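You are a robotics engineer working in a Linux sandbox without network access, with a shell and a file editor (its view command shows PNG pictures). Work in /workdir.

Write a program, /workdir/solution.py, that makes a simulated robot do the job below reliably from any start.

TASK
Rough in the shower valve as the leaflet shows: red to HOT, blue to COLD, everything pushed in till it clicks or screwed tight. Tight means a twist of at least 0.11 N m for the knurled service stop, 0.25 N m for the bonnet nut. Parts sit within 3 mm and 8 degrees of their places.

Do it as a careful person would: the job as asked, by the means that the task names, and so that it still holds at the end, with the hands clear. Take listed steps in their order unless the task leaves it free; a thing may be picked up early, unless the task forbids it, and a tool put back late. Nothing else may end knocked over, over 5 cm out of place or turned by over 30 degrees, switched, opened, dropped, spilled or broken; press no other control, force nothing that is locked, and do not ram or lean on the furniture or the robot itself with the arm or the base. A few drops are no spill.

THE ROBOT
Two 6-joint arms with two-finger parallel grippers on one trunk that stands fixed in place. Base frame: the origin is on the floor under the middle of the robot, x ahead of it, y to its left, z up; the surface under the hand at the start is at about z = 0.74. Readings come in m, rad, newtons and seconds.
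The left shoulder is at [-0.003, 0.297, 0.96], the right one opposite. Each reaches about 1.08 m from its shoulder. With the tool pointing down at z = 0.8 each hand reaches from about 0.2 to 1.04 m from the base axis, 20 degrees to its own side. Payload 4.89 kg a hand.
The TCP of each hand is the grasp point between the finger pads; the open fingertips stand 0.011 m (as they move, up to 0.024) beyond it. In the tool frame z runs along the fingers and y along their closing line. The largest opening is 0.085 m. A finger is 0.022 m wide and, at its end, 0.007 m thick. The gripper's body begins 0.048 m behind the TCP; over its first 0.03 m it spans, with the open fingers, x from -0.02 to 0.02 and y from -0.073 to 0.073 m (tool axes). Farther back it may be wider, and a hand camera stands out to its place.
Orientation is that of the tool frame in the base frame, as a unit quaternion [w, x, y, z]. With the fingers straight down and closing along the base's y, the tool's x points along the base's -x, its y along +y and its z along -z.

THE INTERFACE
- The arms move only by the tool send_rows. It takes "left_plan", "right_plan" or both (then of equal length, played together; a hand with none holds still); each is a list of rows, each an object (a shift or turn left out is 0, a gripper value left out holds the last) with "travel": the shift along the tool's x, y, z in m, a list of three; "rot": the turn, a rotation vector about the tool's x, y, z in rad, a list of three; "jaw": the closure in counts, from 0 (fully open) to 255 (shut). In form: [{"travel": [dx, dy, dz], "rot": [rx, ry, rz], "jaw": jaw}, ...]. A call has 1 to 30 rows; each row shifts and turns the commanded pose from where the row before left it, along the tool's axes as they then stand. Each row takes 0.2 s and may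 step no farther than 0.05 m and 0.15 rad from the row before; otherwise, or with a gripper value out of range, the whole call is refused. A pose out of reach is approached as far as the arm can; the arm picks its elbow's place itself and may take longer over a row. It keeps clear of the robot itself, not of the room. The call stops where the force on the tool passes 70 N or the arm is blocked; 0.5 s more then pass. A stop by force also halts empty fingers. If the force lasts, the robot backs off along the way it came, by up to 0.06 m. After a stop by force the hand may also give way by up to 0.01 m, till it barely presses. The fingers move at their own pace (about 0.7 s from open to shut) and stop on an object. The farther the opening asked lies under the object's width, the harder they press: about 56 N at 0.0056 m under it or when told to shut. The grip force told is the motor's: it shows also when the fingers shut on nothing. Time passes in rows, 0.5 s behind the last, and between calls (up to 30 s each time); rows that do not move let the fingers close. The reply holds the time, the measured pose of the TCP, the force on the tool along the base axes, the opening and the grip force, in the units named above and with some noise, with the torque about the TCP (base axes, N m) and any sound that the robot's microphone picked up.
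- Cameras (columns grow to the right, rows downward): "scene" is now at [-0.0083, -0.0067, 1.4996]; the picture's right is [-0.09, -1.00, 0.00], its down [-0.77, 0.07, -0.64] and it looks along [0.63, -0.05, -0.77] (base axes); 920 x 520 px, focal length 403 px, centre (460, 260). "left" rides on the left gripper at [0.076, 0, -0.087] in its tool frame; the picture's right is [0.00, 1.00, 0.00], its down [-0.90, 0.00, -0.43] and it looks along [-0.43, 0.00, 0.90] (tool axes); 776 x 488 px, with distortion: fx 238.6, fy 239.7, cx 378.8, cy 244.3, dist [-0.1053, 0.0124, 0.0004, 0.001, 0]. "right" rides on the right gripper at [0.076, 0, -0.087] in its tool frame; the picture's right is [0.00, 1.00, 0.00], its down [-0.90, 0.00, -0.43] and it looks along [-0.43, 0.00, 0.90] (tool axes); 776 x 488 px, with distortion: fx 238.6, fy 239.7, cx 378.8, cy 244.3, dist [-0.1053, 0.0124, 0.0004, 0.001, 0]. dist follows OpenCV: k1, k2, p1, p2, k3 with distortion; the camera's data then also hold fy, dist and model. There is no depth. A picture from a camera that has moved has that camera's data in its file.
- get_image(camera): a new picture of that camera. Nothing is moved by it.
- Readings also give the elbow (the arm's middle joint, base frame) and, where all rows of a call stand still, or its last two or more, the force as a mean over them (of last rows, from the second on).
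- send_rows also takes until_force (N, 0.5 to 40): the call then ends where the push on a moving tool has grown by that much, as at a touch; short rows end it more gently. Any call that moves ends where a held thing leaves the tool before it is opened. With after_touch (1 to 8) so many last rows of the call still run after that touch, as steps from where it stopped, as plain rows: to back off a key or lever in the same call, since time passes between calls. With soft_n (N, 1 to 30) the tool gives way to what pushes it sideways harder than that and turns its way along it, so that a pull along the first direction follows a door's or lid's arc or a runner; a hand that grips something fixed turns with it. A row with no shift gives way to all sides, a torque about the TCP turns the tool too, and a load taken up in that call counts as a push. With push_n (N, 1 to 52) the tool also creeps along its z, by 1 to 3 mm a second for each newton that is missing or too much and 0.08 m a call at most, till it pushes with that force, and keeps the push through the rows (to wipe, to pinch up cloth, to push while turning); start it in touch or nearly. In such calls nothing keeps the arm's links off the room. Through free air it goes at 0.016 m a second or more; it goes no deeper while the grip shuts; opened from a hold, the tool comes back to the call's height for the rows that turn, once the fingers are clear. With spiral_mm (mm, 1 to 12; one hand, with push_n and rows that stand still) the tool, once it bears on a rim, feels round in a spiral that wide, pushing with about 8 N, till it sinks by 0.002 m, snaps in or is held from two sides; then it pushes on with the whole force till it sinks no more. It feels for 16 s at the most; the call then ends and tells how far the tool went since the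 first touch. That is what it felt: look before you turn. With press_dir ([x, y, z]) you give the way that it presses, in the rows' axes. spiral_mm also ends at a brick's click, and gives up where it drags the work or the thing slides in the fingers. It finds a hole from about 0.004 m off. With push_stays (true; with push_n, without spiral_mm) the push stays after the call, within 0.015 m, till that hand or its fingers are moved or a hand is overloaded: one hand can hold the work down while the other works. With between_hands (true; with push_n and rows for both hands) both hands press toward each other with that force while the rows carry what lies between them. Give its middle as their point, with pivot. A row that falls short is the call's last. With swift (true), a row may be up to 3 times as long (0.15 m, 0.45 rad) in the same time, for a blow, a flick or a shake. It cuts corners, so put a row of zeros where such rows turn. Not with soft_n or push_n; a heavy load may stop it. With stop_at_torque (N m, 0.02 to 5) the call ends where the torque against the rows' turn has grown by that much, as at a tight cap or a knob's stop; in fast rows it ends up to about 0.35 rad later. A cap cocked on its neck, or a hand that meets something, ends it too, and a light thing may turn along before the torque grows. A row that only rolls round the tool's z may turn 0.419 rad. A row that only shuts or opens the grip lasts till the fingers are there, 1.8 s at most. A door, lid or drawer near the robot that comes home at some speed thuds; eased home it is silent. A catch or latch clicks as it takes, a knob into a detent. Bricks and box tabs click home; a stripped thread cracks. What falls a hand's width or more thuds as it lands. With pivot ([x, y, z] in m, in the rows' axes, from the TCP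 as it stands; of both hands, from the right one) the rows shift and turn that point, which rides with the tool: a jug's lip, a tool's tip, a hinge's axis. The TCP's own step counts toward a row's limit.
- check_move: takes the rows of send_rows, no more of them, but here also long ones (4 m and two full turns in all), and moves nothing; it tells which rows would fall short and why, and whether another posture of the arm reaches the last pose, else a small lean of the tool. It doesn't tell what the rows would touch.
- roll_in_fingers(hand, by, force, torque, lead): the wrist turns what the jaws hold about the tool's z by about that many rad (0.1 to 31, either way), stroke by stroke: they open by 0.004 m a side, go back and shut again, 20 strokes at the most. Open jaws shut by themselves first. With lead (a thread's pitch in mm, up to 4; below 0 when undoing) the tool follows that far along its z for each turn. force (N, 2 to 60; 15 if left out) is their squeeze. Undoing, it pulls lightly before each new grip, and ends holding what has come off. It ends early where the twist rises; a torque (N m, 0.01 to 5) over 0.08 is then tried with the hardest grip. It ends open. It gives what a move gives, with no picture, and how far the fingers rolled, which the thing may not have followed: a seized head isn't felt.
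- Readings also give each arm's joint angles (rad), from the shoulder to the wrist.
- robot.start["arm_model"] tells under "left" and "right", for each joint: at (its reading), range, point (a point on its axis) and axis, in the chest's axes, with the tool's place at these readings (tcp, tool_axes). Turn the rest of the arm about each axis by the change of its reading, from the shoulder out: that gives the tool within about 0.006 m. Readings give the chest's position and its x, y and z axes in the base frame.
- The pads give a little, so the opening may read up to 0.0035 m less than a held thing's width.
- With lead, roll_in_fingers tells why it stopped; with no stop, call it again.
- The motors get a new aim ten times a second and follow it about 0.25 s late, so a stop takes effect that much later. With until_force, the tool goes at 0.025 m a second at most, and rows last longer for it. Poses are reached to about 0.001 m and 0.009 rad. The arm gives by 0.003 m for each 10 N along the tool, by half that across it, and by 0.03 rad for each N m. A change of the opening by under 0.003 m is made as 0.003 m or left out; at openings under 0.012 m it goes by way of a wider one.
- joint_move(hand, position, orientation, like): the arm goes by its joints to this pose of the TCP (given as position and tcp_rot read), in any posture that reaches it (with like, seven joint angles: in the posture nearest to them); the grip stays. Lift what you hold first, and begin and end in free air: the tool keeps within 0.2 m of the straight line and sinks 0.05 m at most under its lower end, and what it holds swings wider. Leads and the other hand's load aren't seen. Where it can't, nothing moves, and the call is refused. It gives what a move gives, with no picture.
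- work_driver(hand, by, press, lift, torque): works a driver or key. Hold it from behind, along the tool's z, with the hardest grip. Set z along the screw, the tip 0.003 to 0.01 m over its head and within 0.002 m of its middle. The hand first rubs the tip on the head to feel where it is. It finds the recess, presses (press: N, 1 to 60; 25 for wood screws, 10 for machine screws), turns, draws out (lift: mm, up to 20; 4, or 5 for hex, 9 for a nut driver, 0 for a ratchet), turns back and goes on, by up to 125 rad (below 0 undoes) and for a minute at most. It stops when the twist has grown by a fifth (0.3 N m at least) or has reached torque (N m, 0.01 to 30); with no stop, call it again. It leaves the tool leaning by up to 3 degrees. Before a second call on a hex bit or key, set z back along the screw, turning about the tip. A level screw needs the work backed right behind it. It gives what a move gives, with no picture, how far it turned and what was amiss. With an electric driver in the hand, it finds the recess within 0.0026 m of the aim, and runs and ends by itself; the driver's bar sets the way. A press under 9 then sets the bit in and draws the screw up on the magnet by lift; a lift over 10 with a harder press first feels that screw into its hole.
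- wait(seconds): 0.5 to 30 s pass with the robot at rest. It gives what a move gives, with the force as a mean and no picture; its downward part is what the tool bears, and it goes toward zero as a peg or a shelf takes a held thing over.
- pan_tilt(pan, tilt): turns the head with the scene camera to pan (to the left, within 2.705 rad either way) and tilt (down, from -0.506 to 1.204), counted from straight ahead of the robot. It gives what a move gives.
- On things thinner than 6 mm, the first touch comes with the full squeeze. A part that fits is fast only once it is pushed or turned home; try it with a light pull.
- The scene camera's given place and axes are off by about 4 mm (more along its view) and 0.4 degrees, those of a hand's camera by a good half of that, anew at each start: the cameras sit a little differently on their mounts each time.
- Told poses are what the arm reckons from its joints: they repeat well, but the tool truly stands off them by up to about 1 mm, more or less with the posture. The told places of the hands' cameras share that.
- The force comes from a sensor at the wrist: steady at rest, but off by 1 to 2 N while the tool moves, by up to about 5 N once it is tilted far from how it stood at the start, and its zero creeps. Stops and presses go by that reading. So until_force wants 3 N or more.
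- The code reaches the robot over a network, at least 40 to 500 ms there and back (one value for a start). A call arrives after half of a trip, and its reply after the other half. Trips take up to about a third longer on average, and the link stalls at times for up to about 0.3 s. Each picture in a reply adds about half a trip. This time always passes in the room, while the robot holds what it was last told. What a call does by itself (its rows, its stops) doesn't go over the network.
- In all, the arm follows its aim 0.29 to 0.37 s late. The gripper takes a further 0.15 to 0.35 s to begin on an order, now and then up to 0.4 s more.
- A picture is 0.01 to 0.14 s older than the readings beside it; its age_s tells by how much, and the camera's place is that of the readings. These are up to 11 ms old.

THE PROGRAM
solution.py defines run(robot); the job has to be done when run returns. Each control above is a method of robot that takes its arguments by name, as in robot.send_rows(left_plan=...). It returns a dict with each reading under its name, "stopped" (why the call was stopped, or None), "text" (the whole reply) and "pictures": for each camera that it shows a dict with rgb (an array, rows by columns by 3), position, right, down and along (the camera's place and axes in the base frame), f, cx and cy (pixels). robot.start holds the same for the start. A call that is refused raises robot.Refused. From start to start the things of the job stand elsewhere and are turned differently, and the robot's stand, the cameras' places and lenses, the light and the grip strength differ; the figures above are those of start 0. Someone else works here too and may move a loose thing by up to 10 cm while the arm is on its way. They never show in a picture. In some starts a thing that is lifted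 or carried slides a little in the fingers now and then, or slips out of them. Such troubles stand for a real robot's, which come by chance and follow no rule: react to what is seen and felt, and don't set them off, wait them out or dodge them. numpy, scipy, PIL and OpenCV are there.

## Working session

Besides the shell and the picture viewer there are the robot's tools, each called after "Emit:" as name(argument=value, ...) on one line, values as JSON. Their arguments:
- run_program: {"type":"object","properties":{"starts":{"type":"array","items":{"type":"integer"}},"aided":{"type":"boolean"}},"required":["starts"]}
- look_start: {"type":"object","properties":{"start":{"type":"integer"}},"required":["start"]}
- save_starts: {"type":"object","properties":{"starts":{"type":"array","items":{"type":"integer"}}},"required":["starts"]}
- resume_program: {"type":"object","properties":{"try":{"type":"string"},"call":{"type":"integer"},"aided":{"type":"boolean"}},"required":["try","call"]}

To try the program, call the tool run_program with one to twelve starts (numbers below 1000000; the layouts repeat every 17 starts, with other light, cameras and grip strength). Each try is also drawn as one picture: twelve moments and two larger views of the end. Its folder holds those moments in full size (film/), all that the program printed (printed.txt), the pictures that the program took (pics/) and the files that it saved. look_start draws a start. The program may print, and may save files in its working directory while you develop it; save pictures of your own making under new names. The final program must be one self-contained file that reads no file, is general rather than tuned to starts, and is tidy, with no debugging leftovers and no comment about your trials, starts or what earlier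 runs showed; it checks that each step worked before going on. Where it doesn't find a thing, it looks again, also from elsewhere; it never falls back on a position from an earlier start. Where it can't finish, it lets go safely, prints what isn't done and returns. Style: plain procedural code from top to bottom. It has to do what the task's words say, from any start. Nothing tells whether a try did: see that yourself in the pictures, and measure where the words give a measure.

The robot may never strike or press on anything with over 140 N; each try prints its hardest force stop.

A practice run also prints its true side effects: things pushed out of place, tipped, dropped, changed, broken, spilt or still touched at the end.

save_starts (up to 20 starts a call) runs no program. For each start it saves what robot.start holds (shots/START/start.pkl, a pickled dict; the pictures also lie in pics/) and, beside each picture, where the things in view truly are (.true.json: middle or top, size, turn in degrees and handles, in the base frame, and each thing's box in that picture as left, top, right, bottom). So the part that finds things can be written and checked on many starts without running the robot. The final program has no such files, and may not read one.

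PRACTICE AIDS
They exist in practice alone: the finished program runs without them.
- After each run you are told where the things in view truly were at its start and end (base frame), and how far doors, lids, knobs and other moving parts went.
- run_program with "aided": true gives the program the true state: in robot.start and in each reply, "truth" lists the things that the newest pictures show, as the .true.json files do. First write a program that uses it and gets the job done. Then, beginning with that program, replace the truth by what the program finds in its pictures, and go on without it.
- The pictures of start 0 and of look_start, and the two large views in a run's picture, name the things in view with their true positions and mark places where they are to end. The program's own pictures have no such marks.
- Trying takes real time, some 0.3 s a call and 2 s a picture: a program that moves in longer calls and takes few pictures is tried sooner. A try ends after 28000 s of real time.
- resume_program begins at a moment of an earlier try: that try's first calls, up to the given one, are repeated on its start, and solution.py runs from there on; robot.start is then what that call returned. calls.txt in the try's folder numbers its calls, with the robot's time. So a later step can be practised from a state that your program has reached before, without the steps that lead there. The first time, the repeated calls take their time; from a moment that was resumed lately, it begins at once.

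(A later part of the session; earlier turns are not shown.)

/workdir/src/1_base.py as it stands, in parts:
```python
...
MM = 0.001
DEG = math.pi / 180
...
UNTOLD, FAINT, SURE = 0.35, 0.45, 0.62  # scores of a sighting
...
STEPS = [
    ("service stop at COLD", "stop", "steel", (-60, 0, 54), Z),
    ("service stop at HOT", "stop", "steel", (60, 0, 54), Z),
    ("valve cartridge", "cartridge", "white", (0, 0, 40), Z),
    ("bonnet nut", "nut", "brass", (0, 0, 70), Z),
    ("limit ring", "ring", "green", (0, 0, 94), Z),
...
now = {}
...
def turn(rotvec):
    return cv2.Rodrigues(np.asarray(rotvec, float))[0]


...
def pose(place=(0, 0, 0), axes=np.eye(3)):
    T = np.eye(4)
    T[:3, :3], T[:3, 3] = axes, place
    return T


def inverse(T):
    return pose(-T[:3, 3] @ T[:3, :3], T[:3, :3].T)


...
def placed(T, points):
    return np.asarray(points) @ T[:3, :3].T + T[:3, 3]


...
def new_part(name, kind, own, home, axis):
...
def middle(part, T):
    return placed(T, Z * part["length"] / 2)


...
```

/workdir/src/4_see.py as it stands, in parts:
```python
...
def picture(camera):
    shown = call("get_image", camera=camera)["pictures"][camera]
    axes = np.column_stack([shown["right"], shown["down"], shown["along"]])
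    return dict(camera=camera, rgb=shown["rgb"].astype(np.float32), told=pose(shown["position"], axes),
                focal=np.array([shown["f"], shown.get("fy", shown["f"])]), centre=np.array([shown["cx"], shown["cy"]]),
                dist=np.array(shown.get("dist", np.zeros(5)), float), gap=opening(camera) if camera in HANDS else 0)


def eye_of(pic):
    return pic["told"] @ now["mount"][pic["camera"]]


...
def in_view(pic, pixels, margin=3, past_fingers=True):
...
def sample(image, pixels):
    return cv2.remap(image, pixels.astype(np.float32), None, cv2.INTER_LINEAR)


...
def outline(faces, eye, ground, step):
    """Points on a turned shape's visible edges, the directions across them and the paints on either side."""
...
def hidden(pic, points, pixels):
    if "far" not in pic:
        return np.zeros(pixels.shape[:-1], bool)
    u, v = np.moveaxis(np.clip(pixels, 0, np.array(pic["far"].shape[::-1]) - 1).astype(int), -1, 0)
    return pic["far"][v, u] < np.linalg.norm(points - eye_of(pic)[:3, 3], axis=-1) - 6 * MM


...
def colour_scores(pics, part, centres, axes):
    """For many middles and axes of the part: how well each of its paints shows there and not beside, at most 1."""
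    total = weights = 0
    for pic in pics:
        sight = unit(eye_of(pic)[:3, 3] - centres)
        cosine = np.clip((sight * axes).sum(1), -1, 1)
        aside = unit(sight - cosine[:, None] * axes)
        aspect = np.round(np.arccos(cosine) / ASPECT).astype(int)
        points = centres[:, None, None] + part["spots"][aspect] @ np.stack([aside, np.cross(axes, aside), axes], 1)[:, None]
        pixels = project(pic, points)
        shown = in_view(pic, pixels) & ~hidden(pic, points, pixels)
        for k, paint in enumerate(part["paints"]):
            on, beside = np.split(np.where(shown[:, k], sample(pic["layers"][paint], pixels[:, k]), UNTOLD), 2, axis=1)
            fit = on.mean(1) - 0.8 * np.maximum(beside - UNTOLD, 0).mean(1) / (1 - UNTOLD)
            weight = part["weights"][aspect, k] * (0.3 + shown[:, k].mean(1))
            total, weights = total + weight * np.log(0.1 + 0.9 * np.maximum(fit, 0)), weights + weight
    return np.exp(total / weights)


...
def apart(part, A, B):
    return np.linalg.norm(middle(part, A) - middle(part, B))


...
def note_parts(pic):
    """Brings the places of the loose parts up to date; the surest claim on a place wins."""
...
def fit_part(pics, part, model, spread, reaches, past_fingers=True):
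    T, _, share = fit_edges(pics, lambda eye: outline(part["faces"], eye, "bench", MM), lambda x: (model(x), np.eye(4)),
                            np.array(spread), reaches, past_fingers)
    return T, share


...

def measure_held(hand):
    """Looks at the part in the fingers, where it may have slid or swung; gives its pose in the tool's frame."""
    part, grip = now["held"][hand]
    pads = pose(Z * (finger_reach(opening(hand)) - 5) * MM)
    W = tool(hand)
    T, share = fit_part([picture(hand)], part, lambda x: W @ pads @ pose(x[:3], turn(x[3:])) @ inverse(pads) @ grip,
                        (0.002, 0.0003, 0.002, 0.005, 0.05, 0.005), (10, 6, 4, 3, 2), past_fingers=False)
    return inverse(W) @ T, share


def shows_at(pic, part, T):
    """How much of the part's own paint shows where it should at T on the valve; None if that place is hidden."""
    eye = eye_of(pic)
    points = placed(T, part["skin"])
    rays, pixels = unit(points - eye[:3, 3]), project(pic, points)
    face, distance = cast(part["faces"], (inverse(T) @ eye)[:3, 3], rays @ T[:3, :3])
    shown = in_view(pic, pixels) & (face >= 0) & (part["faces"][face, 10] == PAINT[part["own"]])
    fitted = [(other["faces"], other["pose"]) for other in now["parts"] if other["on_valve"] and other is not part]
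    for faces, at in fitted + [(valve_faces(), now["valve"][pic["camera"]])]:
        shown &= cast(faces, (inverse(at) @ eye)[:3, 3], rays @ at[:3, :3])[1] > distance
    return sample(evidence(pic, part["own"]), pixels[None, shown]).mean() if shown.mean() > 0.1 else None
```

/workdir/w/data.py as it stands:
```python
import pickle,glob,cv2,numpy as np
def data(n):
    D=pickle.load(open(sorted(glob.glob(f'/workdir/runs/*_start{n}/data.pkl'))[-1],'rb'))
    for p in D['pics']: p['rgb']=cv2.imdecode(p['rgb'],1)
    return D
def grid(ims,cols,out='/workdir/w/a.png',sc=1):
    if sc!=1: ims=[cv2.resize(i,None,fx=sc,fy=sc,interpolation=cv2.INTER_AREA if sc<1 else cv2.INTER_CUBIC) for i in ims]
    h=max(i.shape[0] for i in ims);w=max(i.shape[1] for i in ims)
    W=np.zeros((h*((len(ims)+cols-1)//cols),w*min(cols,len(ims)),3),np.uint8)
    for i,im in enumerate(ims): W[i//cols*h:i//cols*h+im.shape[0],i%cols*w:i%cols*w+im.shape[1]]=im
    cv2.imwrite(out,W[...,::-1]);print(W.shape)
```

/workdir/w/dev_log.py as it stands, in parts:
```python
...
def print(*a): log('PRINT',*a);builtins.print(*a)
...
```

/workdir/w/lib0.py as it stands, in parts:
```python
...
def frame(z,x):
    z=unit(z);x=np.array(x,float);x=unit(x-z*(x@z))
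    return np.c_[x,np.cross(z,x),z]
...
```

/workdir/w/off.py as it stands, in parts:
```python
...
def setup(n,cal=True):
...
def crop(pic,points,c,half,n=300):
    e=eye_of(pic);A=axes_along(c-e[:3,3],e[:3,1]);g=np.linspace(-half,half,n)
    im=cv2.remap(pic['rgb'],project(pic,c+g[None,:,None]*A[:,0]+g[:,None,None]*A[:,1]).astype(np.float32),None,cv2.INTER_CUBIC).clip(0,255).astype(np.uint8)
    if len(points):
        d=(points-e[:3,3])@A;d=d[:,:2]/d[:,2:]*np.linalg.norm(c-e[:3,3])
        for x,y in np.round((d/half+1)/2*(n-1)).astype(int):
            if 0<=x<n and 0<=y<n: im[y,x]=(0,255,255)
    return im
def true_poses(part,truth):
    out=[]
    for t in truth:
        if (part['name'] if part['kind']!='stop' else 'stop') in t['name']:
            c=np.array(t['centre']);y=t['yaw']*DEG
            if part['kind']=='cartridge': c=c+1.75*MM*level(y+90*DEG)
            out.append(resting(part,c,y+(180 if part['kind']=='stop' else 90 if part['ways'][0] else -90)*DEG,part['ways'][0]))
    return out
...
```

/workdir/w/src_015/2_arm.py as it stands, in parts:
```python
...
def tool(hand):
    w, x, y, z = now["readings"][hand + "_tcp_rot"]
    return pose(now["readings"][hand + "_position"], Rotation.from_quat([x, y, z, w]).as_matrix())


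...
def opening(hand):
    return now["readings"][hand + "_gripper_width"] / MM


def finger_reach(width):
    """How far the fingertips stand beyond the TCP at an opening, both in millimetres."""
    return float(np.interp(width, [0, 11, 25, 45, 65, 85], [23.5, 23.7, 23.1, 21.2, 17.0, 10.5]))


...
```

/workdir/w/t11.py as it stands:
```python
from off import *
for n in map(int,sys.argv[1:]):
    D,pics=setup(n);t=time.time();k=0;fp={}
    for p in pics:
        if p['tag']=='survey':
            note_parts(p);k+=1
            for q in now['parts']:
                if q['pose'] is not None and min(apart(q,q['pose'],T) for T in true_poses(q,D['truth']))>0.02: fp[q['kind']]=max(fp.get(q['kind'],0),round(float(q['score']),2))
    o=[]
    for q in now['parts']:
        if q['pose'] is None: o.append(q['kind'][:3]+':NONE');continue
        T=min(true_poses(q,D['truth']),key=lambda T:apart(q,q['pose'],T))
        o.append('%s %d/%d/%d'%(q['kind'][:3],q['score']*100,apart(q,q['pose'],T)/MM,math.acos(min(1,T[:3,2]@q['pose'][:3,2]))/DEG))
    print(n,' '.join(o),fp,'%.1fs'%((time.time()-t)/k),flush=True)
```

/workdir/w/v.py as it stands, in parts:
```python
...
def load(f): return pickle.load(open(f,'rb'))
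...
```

```bash
cd /workdir/w; cat > t12.py <<'E'
from off import *
ims=[]
for n in map(int,sys.argv[2:]):
    D,pics=setup(n);seen=[]
    for p in pics:
        if p['tag']=='survey':
            note_parts(p)
            for q in now['parts']:
                if q['pose'] is not None and q['score']>0.63 and min(apart(q,q['pose'],T) for T in true_poses(q,D['truth']))>0.02 and not any(q['pose'] is s for s in seen):
                    seen.append(q['pose']);T=q['pose']
                    e=outline(q['faces'],(inverse(T)@eye_of(p))[:3,3],'bench',2*MM)
                    im=crop(p,placed(T,e[:,:3]),middle(q,T),0.06,150).copy();cv2.putText(im,'%d %s %d'%(n,q['kind'],q['score']*100),(2,12),0,0.45,(255,255,0));ims.append(im)
pickle.dump(ims,open(sys.argv[1],'wb'))
E
export OMP_NUM_THREADS=1; (python t12.py i1.pkl 21 23 27 31 19 &  python t12.py i2.pkl 18 24 26 28 32; wait); python -c "
from data import *
grid(pickle.load(open('i1.pkl','rb'))+pickle.load(open('i2.pkl','rb')),8)"
```

```text
(600, 1200, 3)
```

View /workdir/w/a.png

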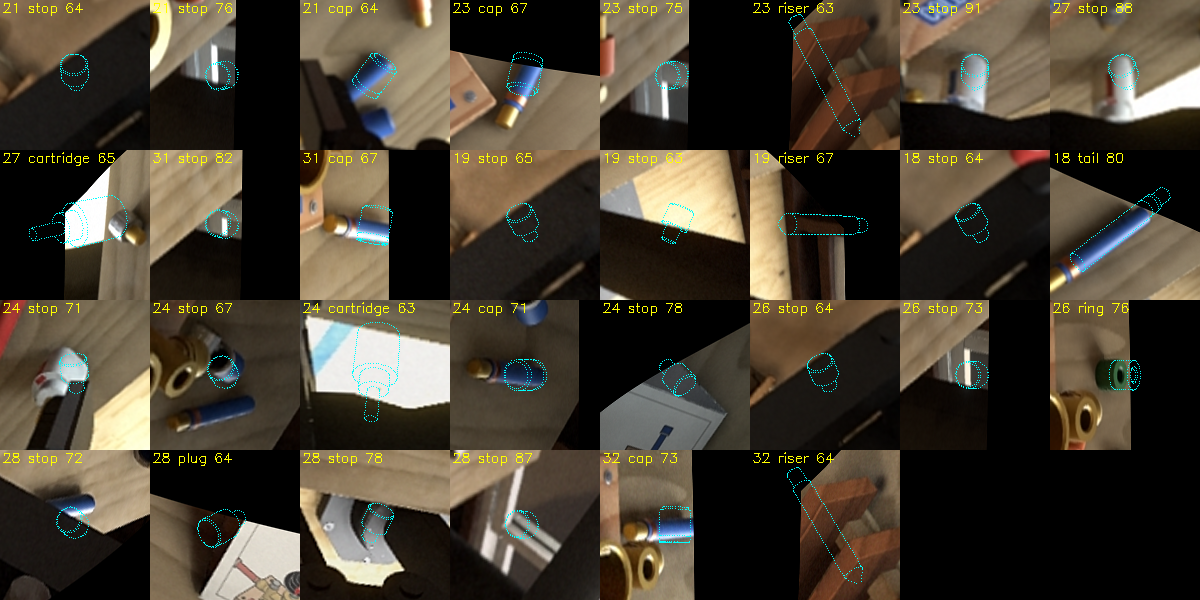

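```bash
cd /workdir; python - <<'E'
s=open('src/4_see.py').read()
a=s.index('        shown = in_view(pic, pixels) & ~hidden(pic, points, pixels)\n        for k, paint');b=s.index('    return np.exp(total / weights)')
s=s[:a]+'''        behind, inside = hidden(pic, points, pixels), in_view(pic, pixels)
        for k, paint in enumerate(part["paints"]):
            values = np.where(behind[:, k], UNTOLD, sample(pic["layers"][paint], pixels[:, k]))
            on, beside = np.split(np.where(inside[:, k], values, np.repeat((0, 0.8), 48)), 2, axis=1)
            fit = on.mean(1) - 0.8 * np.maximum(beside - UNTOLD, 0).mean(1) / (1 - UNTOLD)
            weight = part["weights"][aspect, k]
            unseen = np.maximum(0, 0.7 * part["weights"][:, k].mean() - weight)
            total = total + weight * np.log(0.1 + 0.9 * np.maximum(fit, 0)) + unseen * math.log(0.15)
            weights = weights + weight + unseen
'''+s[b:]
open('src/4_see.py','w').write(s)
E
cd w; export OMP_NUM_THREADS=1; (python t11.py 17 19 21 23 25 27 29 31 > o1.txt 2>&1 &  python t11.py 18 20 22 24 26 28 30 32 > o2.txt 2>&1; wait); cat o1.txt o2.txt | sed -E 's/[a-z]{3} [89][0-9]\/[0-5]\/[0-9] //g'
```

```text
17 sto 88/2/14 car 79/1/0 {'tail': 0.46, 'cap': 0.48} 1.7s
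19 car 65/1/0 tai 71/2/1 {'stop': 0.64, 'tail': 0.46, 'plug': 0.53, 'riser': 0.5} 1.8s
21 sto 88/0/10 car 69/0/0 {'tail': 0.45, 'cap': 0.56, 'riser': 0.52, 'stop': 0.74} 1.8s
23 {'stop': 0.56, 'nut': 0.47, 'tail': 0.45, 'cap': 0.58, 'riser': 0.58} 1.8s
25 sto 85/2/13 car 78/2/0 tai 79/0/1 {'stop': 0.48} 1.8s
27 sto 84/2/22 car 59/3/0 rin 78/1/0 tai 78/0/1 {'stop': 0.58} 1.5s
29 car 69/0/0 {'tail': 0.46, 'cap': 0.71, 'riser': 0.48} 1.4s
31 sto 88/1/13 tai 78/1/1 {'tail': 0.45, 'cap': 0.56, 'stop': 0.52, 'riser': 0.5} 1.5s
18 tai 77/1/2 {'stop': 0.45, 'cap': 0.59, 'riser': 0.53} 1.7s
20 sto 70/1/28 tai 45/504/54 {'nut': 0.51, 'cap': 0.56, 'stop': 0.51, 'tail': 0.45} 1.6s
22 sto 94/2/16 car 79/1/0 cap 69/3/22 {'stop': 0.55, 'tail': 0.45, 'cap': 0.48, 'riser': 0.47} 1.9s
24 car:NONE {'tail': 0.45, 'riser': 0.46, 'stop': 0.51, 'cap': 0.66} 1.8s
26 car 77/1/0 {'tail': 0.46, 'riser': 0.52, 'stop': 0.5, 'ring': 0.46, 'plug': 0.5} 2.0s
28 sto 72/3/0 car 74/2/0 rin 77/1/0 {'stop': 0.53, 'tail': 0.46, 'cap': 0.6, 'riser': 0.53, 'plug': 0.62} 1.9s
30 cap 75/3/19 {'stop': 0.69, 'tail': 0.46, 'cap': 0.49} 1.6s
32 car 67/0/0 tai 78/1/2 {'tail': 0.45, 'cap': 0.65, 'riser': 0.55} 1.6s
```

```bash
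cd /workdir; python - <<'E'
s=open('src/4_see.py').read()
a=s.index('def measure_held(hand):');b=s.index('def shows_at(')
s=s[:a]+'''def measure_held(hand):
    """Looks at the part in the fingers, where it may have slid or swung; gives its pose in the tool's frame."""
    part, grip = now["held"][hand]
    pics = [picture(hand)]
    W = tool(hand)
    pads = W @ pose(Z * (finger_reach(opening(hand)) - 6) * MM)

    def fit(first_swing, spread, reaches):
        return fit_part(pics, part, lambda x: pads @ pose(x[:3], turn((first_swing + x[3]) * Y)) @ inverse(pads) @ W @ grip,
                        spread, reaches, past_fingers=False)

    _, as_it_was = fit(0, (0.0003, 0.0003, 0.0003, 0.003), (3, 2))
    T, share = max((fit(swing * DEG, (0.004, 0.0003, 0.004, 0.15), reaches) for swing in (0, -12, 12, -24, 24)
                    for reaches in ((18, 12, 8, 5, 3, 2), (8, 5, 3, 2))), key=lambda found: found[1])
    return inverse(W) @ T, share, as_it_was


'''+s[b:]
open('src/4_see.py','w').write(s)
E
cd w; cat > t13.py <<'E'
from off import *
import off
rng=np.random.default_rng(int(sys.argv[1]))
parts={s[0]:new_part(*s) for s in STEPS};out=[]
for f in sorted(glob.glob('/workdir/runs/01[56]*/held.pkl'))[int(sys.argv[1])::2]:
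    for h in pickle.load(open(f,'rb')):
        if not h['truth']: continue
        part=parts[h['name']];hand=h['hand'];raw=dict(h['raw'],rgb=cv2.imdecode(h['raw']['rgb'],1))
        off.call=lambda *a,**k:{'pictures':{hand:raw}}
        now.update(mount={hand:h['mount']},readings={hand+'_gripper_width':h['w']*MM});off.tool=lambda _:h['tool']
        row=[f[14:25],part['kind']]
        for k in range(2):
            P=pose(Z*0.017);d=k*rng.uniform(-1,1,3)*(6,6,20)
            g=P@pose((d[0]*MM,0,d[1]*MM),turn(d[2]*DEG*Y))@inverse(P)@h['grip'];now['held']={hand:(part,g)}
            t=time.time();G,s,s0=measure_held(hand);E=inverse(h['grip'])@G
            row+=[np.hypot(*E[:2,3])/MM,E[2,3]/MM,math.acos(min(1,E[2,2]))/DEG,s,s0]
        out.append(row)
pickle.dump(out,open('h%s.pkl'%sys.argv[1],'wb'));print(time.time()-t)
E
cat > t13b.py <<'E'
import pickle,numpy as np
np.set_printoptions(suppress=True,precision=2,linewidth=170)
R=pickle.load(open('h0.pkl','rb'))+pickle.load(open('h1.pkl','rb'))
for k in dict.fromkeys(r[1] for r in R):
    A=np.array([r[2:] for r in R if r[1]==k]);print(k,len(A),'med',np.median(abs(A),0),'max',abs(A).max(0)[[0,1,2,5,6,7]],'gain',(A[:,3]-A[:,4]).max().round(2))
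for r in R:
    if r[2]>2 or r[4]>3.5 or r[7]>2.5 or r[9]>5: print(r[:2],np.array(r[2:]))
E
export OMP_NUM_THREADS=1; (python t13.py 0 & python t13.py 1; wait); python t13b.py
```

```text
0.7292211055755615
0.6769695281982422
stop 25 med [2.14 0.6  2.93 0.65 0.54 2.67 0.58 2.47 0.65 0.26] max [6.8  3.81 8.92 8.42 5.93 9.83] gain 0.37
cartridge 12 med [1.1  1.64 0.91 0.58 0.51 1.27 1.97 1.2  0.57 0.26] max [2.58 3.65 2.41 1.54 2.94 2.82] gain 0.14
nut 12 med [0.38 0.28 0.27 0.65 0.64 0.37 0.28 0.31 0.66 0.18] max [ 7.86  1.03 37.48  0.79  1.55  2.21] gain 0.12
ring 12 med [0.6  0.72 2.48 0.67 0.65 0.54 0.59 1.76 0.64 0.27] max [ 2.7   2.9  13.68  2.43  3.58 14.99] gain 0.19
tail 24 med [1.07 0.86 0.64 0.83 0.76 1.05 0.85 0.58 0.82 0.37] max [2.05 1.48 1.19 1.98 1.68 1.35] gain 0.13
cap 24 med [0.39 0.19 0.55 0.75 0.73 0.47 0.47 0.73 0.74 0.24] max [ 2.82  1.09  8.67  3.6   2.04 22.3 ] gain 0.07
plug 12 med [1.22 0.59 1.21 0.77 0.68 1.29 0.43 0.67 0.76 0.27] max [2.98 1.06 1.94 3.2  1.08 1.66] gain 0.57
riser 12 med [0.77 0.38 0.96 0.8  0.78 0.72 0.37 0.67 0.82 0.54] max [ 9.78  0.79 12.81 10.26  1.02  7.71] gain 0.22
guard 11 med [0.49 0.3  1.45 0.85 0.75 0.47 0.3  1.25 0.85 0.13] max [0.76 0.81 1.99 0.75 0.8  2.38] gain 0.13
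['015_start18', 'stop'] [4.39 0.54 4.13 0.73 0.46 5.14 0.23 2.47 0.73 0.45]
['015_start18', 'stop'] [ 0.25 -0.41  4.15  0.58  0.29  0.55 -0.57  3.02  0.56  0.22]
['015_start18', 'cap'] [1.1  0.09 3.62 0.73 0.72 0.31 0.47 0.46 0.71 0.42]
['016_start19', 'stop'] [0.2  1.27 7.44 0.51 0.44 1.6  1.26 5.57 0.48 0.17]
['016_start19', 'cartridge'] [ 2.58 -3.65  0.14  0.59  0.45  1.31 -0.91  1.42  0.52  0.28]
['016_start19', 'cap'] [ 2.82  0.06  8.67  0.69  0.66  1.69 -0.64  1.53  0.71  0.37]
['016_start19', 'riser'] [ 1.98 -0.51  5.82  0.79  0.69  2.08 -0.55  5.44  0.85  0.74]
['016_start21', 'stop'] [ 4.81 -0.32  3.24  0.62  0.46  4.53 -0.25  3.44  0.61  0.1 ]
['016_start21', 'stop'] [0.42 1.08 6.85 0.48 0.4  2.67 0.96 5.37 0.49 0.25]
['016_start21', 'ring'] [ 0.08 -0.03  3.62  0.7   0.69  0.9   0.36  0.67  0.74  0.26]
['016_start23', 'stop'] [ 5.47 -1.24  3.91  0.63  0.54  6.52 -1.36  4.89  0.65  0.29]
['016_start23', 'stop'] [0.26 0.31 6.68 0.61 0.33 0.79 0.36 5.77 0.61 0.37]
['016_start23', 'ring'] [ 2.01 -1.31  4.05  0.57  0.54  0.35 -0.46  3.93  0.58  0.2 ]
['016_start28', 'stop'] [ 4.64 -0.44  2.2   0.68  0.57  6.37 -0.58  3.26  0.67  0.2 ]
['016_start28', 'stop'] [1.45 1.75 7.87 0.49 0.41 2.96 0.68 0.68 0.46 0.18]
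['016_start28', 'cap'] [ 0.28  0.11  0.1   0.69  0.68  2.56  2.04 22.3   0.35  0.12]
['016_start32', 'stop'] [ 3.79 -0.72  3.31  0.69  0.55  3.94 -0.68  3.66  0.68  0.14]
['016_start32', 'stop'] [ 3.59 -1.84  2.93  0.79  0.67  3.99 -1.95  3.42  0.81  0.26]
['016_start32', 'ring'] [ 2.7  -1.32  1.97  0.74  0.65  2.43 -1.25  0.94  0.74  0.39]
['015_start25', 'stop'] [ 2.48 -0.23  1.22  0.72  0.66  1.29  0.02  1.36  0.67  0.26]
['015_start25', 'stop'] [ 3.05 -0.13  0.47  0.62  0.5   4.41 -0.43  0.26  0.63  0.27]
['016_start20', 'stop'] [ 1.42 -1.81  0.42  0.68  0.31  3.4  -1.47  0.78  0.71  0.26]
['016_start20', 'stop'] [ 6.8  -3.81  8.92  0.6   0.36  8.42 -5.93  9.83  0.65  0.06]
['016_start20', 'nut'] [ 7.86 -0.29 37.48  0.62  0.5   0.73 -1.55  2.21  0.59  0.07]
['016_start20', 'ring'] [0.6  0.8  3.82 0.83 0.64 0.6  1.21 4.96 0.85 0.27]
['016_start20', 'tail'] [ 2.05 -0.98  1.13  0.84  0.82  1.75 -0.87  0.99  0.84  0.43]
['016_start20', 'plug'] [ 2.13 -0.52  1.94  0.82  0.8   1.27 -0.36  0.77  0.81  0.26]
['016_start22', 'stop'] [2.14 0.6  0.16 0.76 0.77 1.6  0.64 0.5  0.77 0.33]
['016_start22', 'plug'] [ 2.98  0.03  0.05  0.73  0.17  3.2  -0.18  0.28  0.76  0.64]
['016_start27', 'stop'] [ 5.85 -0.54  3.07  0.69  0.54  4.45 -0.25  2.99  0.65  0.26]
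['016_start27', 'riser'] [ 9.78  0.62 12.81  0.79  0.56 10.26  1.02  7.71  0.8   0.52]
['016_start29', 'stop'] [ 2.2  -0.15  2.23  0.74  0.71  0.61  0.13  1.66  0.74  0.23]
['016_start29', 'cap'] [ 1.52 -0.    4.56  0.56  0.51  3.6   1.07 16.13  0.56  0.07]
['016_start33', 'stop'] [ 3.18 -0.8   0.72  0.7   0.57  2.7  -0.4   1.16  0.68  0.35]
['016_start33', 'ring'] [ 0.87  2.9  13.68  0.64  0.56  1.17  3.58 14.99  0.63  0.24]
['016_start33', 'cap'] [ 1.95 -0.25  2.68  0.68  0.67  2.54 -0.4   3.95  0.68  0.22]
```

```bash
cd /workdir/w; cat > t14.py <<'E'
from off import *
import off
parts={s[0]:new_part(*s) for s in STEPS};ims=[]
for f in sorted(glob.glob('/workdir/runs/01[56]*/held.pkl')):
    for h in pickle.load(open(f,'rb')):
        part=parts[h['name']];hand=h['hand']
        if not h['truth'] or part['kind']!='stop' or len(ims)>9: continue
        raw=dict(h['raw'],rgb=cv2.imdecode(h['raw']['rgb'],1))
        off.call=lambda *a,**k:{'pictures':{hand:raw}}
        now.update(mount={hand:h['mount']},readings={hand+'_gripper_width':h['w']*MM});p=picture(hand);T=h['tool']@h['grip']
        e=outline(part['faces'],(inverse(T)@eye_of(p))[:3,3],'bench',MM)
        ims.append(crop(p,placed(T,e[:,:3]),middle(part,T),0.025,260))
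grid(ims,5)
E
python t14.py
```

```text
(520, 1300, 3)
```

View /workdir/w/a.png

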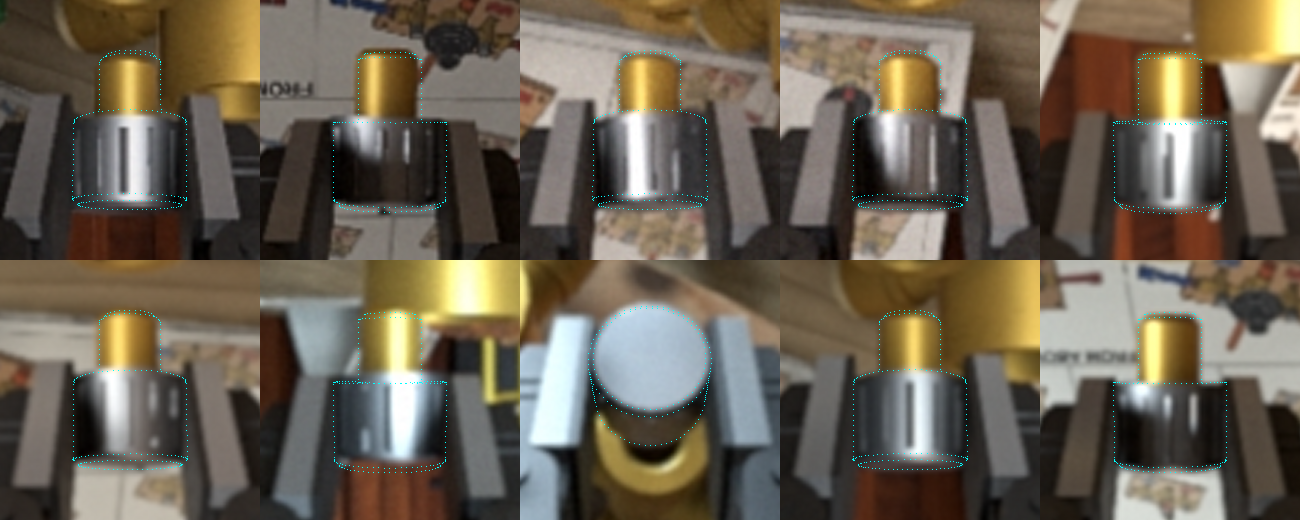

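```bash
cd /workdir; python - <<'E'
s=open('src/4_see.py').read()
a=s.index('    T, share = max((fit(swing');b=s.index('    return inverse(W) @ T, share, as_it_was')
s=s[:a]+'''    T, share = max((fit(0, (0.0015, 0.0003, 0.0015, 0.07), reaches)
                    for reaches in ((20, 14, 10, 6, 4, 3, 2), (10, 6, 4, 3, 2))), key=lambda found: found[1])
'''+s[b:]
open('src/4_see.py','w').write(s)
E
cd w; sed -i 's/r\[7\]>2.5 or r\[9\]>5/r[7]>3.5 or r[9]>7 or r[5]<0.45/' t13b.py; export OMP_NUM_THREADS=1; (python t13.py 0 & python t13.py 1; wait); python t13b.py
```

```text
0.14210200309753418
0.20173978805541992
stop 25 med [0.78 0.35 1.08 0.57 0.54 3.65 0.64 8.43 0.42 0.26] max [ 1.46  1.66  4.39 10.06  3.1  22.76] gain 0.36
cartridge 12 med [0.82 0.59 1.44 0.56 0.51 0.93 1.6  1.88 0.54 0.26] max [2.09 1.07 2.04 2.83 4.92 7.79] gain 0.12
nut 12 med [0.27 0.16 0.2  0.64 0.64 0.59 0.3  0.8  0.62 0.18] max [0.61 0.84 0.4  1.6  2.19 2.58] gain 0.05
ring 12 med [0.31 0.41 0.38 0.64 0.65 1.26 1.21 4.83 0.59 0.27] max [ 0.65  0.7   2.38  3.18  3.15 15.74] gain 0.17
tail 24 med [0.91 0.71 0.56 0.82 0.76 1.52 1.04 1.2  0.78 0.37] max [ 1.44  1.17  1.16 16.98  6.01 12.32] gain 0.12
cap 24 med [0.29 0.17 0.45 0.74 0.73 1.15 1.13 1.45 0.67 0.24] max [ 0.59  0.87  1.46  9.56  8.27 16.97] gain 0.05
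plug 12 med [1.1  0.23 0.86 0.72 0.68 1.41 0.35 1.39 0.7  0.27] max [ 2.79  0.61  1.45 10.72  4.4  15.03] gain 0.55
riser 12 med [0.66 0.21 0.72 0.79 0.78 1.53 0.91 0.72 0.79 0.54] max [ 9.39  0.74 12.84  2.74  1.53  8.6 ] gain 0.21
guard 11 med [0.46 0.29 1.44 0.85 0.75 0.48 0.43 1.82 0.81 0.13] max [0.73 0.81 1.9  0.79 1.84 4.74] gain 0.13
['015_start18', 'stop'] [ 1.33  0.92  1.46  0.68  0.46  0.24  0.57 17.99  0.51  0.45]
['015_start18', 'stop'] [ 0.37 -0.8   0.91  0.49  0.29 10.06 -0.61 22.76  0.34  0.22]
['015_start18', 'cap'] [0.58 0.14 0.51 0.75 0.73 3.94 2.88 2.68 0.63 0.24]
['015_start18', 'plug'] [ 1.17 -0.42  0.76  0.73  0.68 10.72  4.4  15.03  0.37  0.28]
['016_start19', 'stop'] [ 0.33 -0.62  0.89  0.54  0.59  4.76 -0.95 17.1   0.48  0.33]
['016_start19', 'ring'] [ 0.05 -0.7   0.47  0.62  0.59  0.12  0.03 12.3   0.54  0.3 ]
['016_start19', 'cap'] [ 0.17  0.17  0.31  0.67  0.66  1.33 -1.95 13.24  0.44  0.37]
['016_start21', 'stop'] [ 1.36  0.15  1.45  0.49  0.46  8.09  0.43 14.22  0.39  0.1 ]
['016_start21', 'stop'] [0.98 0.35 1.93 0.42 0.4  4.59 0.02 3.85 0.35 0.25]
['016_start21', 'ring'] [ 0.1  -0.35  0.83  0.7   0.69  1.24  3.15 12.88  0.64  0.26]
['016_start23', 'stop'] [ 1.11 -0.7   0.93  0.53  0.54  7.78 -1.44 14.84  0.42  0.29]
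['016_start23', 'stop'] [ 0.58 -0.12  4.39  0.55  0.33  1.31  0.2   7.83  0.55  0.37]
['016_start23', 'cap'] [ 0.4   0.07  0.45  0.65  0.65  0.64 -1.05  8.75  0.46  0.41]
['016_start23', 'plug'] [ 1.08  0.23  0.83  0.71  0.72  9.33 -0.38 13.18  0.56  0.24]
['016_start28', 'stop'] [ 1.09  0.03  0.5   0.57  0.57  3.75 -0.29  1.38  0.64  0.2 ]
['016_start28', 'stop'] [ 0.61  0.77  1.39  0.46  0.41  7.35 -0.64 14.87  0.25  0.18]
['016_start28', 'cap'] [ 0.24  0.06  0.11  0.69  0.68  9.56  8.27 16.97  0.14  0.12]
['016_start32', 'stop'] [ 1.3  -0.39  1.68  0.63  0.55  3.36  2.13 14.41  0.26  0.14]
['016_start32', 'cartridge'] [2.09 0.8  1.8  0.57 0.45 0.57 4.06 3.89 0.56 0.5 ]
['016_start32', 'cap'] [ 0.08 -0.05  0.03  0.74  0.74  4.41 -3.94  4.7   0.45  0.24]
['015_start25', 'stop'] [0.69 0.16 0.26 0.67 0.66 3.65 0.88 0.4  0.52 0.26]
['015_start25', 'stop'] [ 1.46  0.32  1.11  0.59  0.5   4.73 -0.45  0.9   0.56  0.27]
['015_start25', 'ring'] [ 0.3  -0.56  0.23  0.64  0.65  3.18  2.32 15.59  0.44  0.16]
['016_start20', 'stop'] [ 1.18 -1.66  1.56  0.67  0.31  0.51 -0.93 14.86  0.48  0.26]
['016_start20', 'stop'] [ 0.07  0.41  0.97  0.46  0.36  1.25 -3.1  10.03  0.45  0.06]
['016_start20', 'nut'] [ 0.61  0.17  0.15  0.45  0.5   0.7  -1.46  1.49  0.52  0.07]
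['016_start20', 'tail'] [ 0.55 -0.15  0.47  0.75  0.74 10.57  6.01  8.75  0.37  0.26]
['016_start22', 'stop'] [0.69 0.59 0.45 0.76 0.77 1.57 1.35 8.43 0.67 0.33]
['016_start22', 'stop'] [ 0.78 -0.06  1.08  0.59  0.63  7.55 -0.89  6.35  0.38  0.34]
['016_start22', 'plug'] [ 2.79  0.57  1.45  0.72  0.17  3.7  -0.27  0.93  0.75  0.64]
['016_start24', 'stop'] [ 0.5  -0.17  1.12  0.57  0.5   7.27 -0.02 11.59  0.37  0.29]
['016_start27', 'stop'] [ 0.64 -0.03  1.01  0.56  0.54  0.14  1.76  7.53  0.41  0.26]
['016_start27', 'stop'] [ 0.13 -0.81  0.27  0.49  0.4   6.43 -0.49 16.4   0.35  0.33]
['016_start27', 'cartridge'] [ 1.06 -0.44  1.45  0.54  0.51  2.83 -3.14  7.79  0.33  0.17]
['016_start27', 'ring'] [ 0.07 -0.68  0.55  0.73  0.71  1.05  0.47 14.68  0.58  0.38]
['016_start27', 'tail'] [ 1.28 -0.95  0.69  0.77  0.74  5.41  3.8   4.45  0.62  0.29]
['016_start27', 'riser'] [ 9.39  0.48 12.84  0.78  0.56  2.38 -1.53  8.6   0.55  0.52]
['016_start29', 'stop'] [ 0.52 -0.57  1.09  0.69  0.68  5.14 -0.55  9.78  0.36  0.2 ]
['016_start29', 'stop'] [0.87 0.04 1.29 0.74 0.71 2.65 2.04 7.26 0.41 0.23]
['016_start29', 'tail'] [ 1.05 -0.7   0.87  0.86  0.87  7.25  2.97  2.5   0.64  0.3 ]
['016_start29', 'cap'] [ 0.3   0.04  0.21  0.51  0.51  2.53  0.35 10.05  0.57  0.07]
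['016_start33', 'ring'] [ 0.36 -0.11  0.13  0.58  0.56  0.48  2.97 15.74  0.59  0.24]
['016_start33', 'tail'] [ 1.39 -1.08  0.17  0.69  0.65 16.98  0.26 12.32  0.64  0.37]
['016_start33', 'cap'] [ 0.24  0.25  0.31  0.73  0.68  2.85  5.13 10.03  0.52  0.2 ]
['016_start33', 'plug'] [ 1.6  -0.13  0.9   0.72  0.61  4.64  1.28 13.57  0.5   0.4 ]
```

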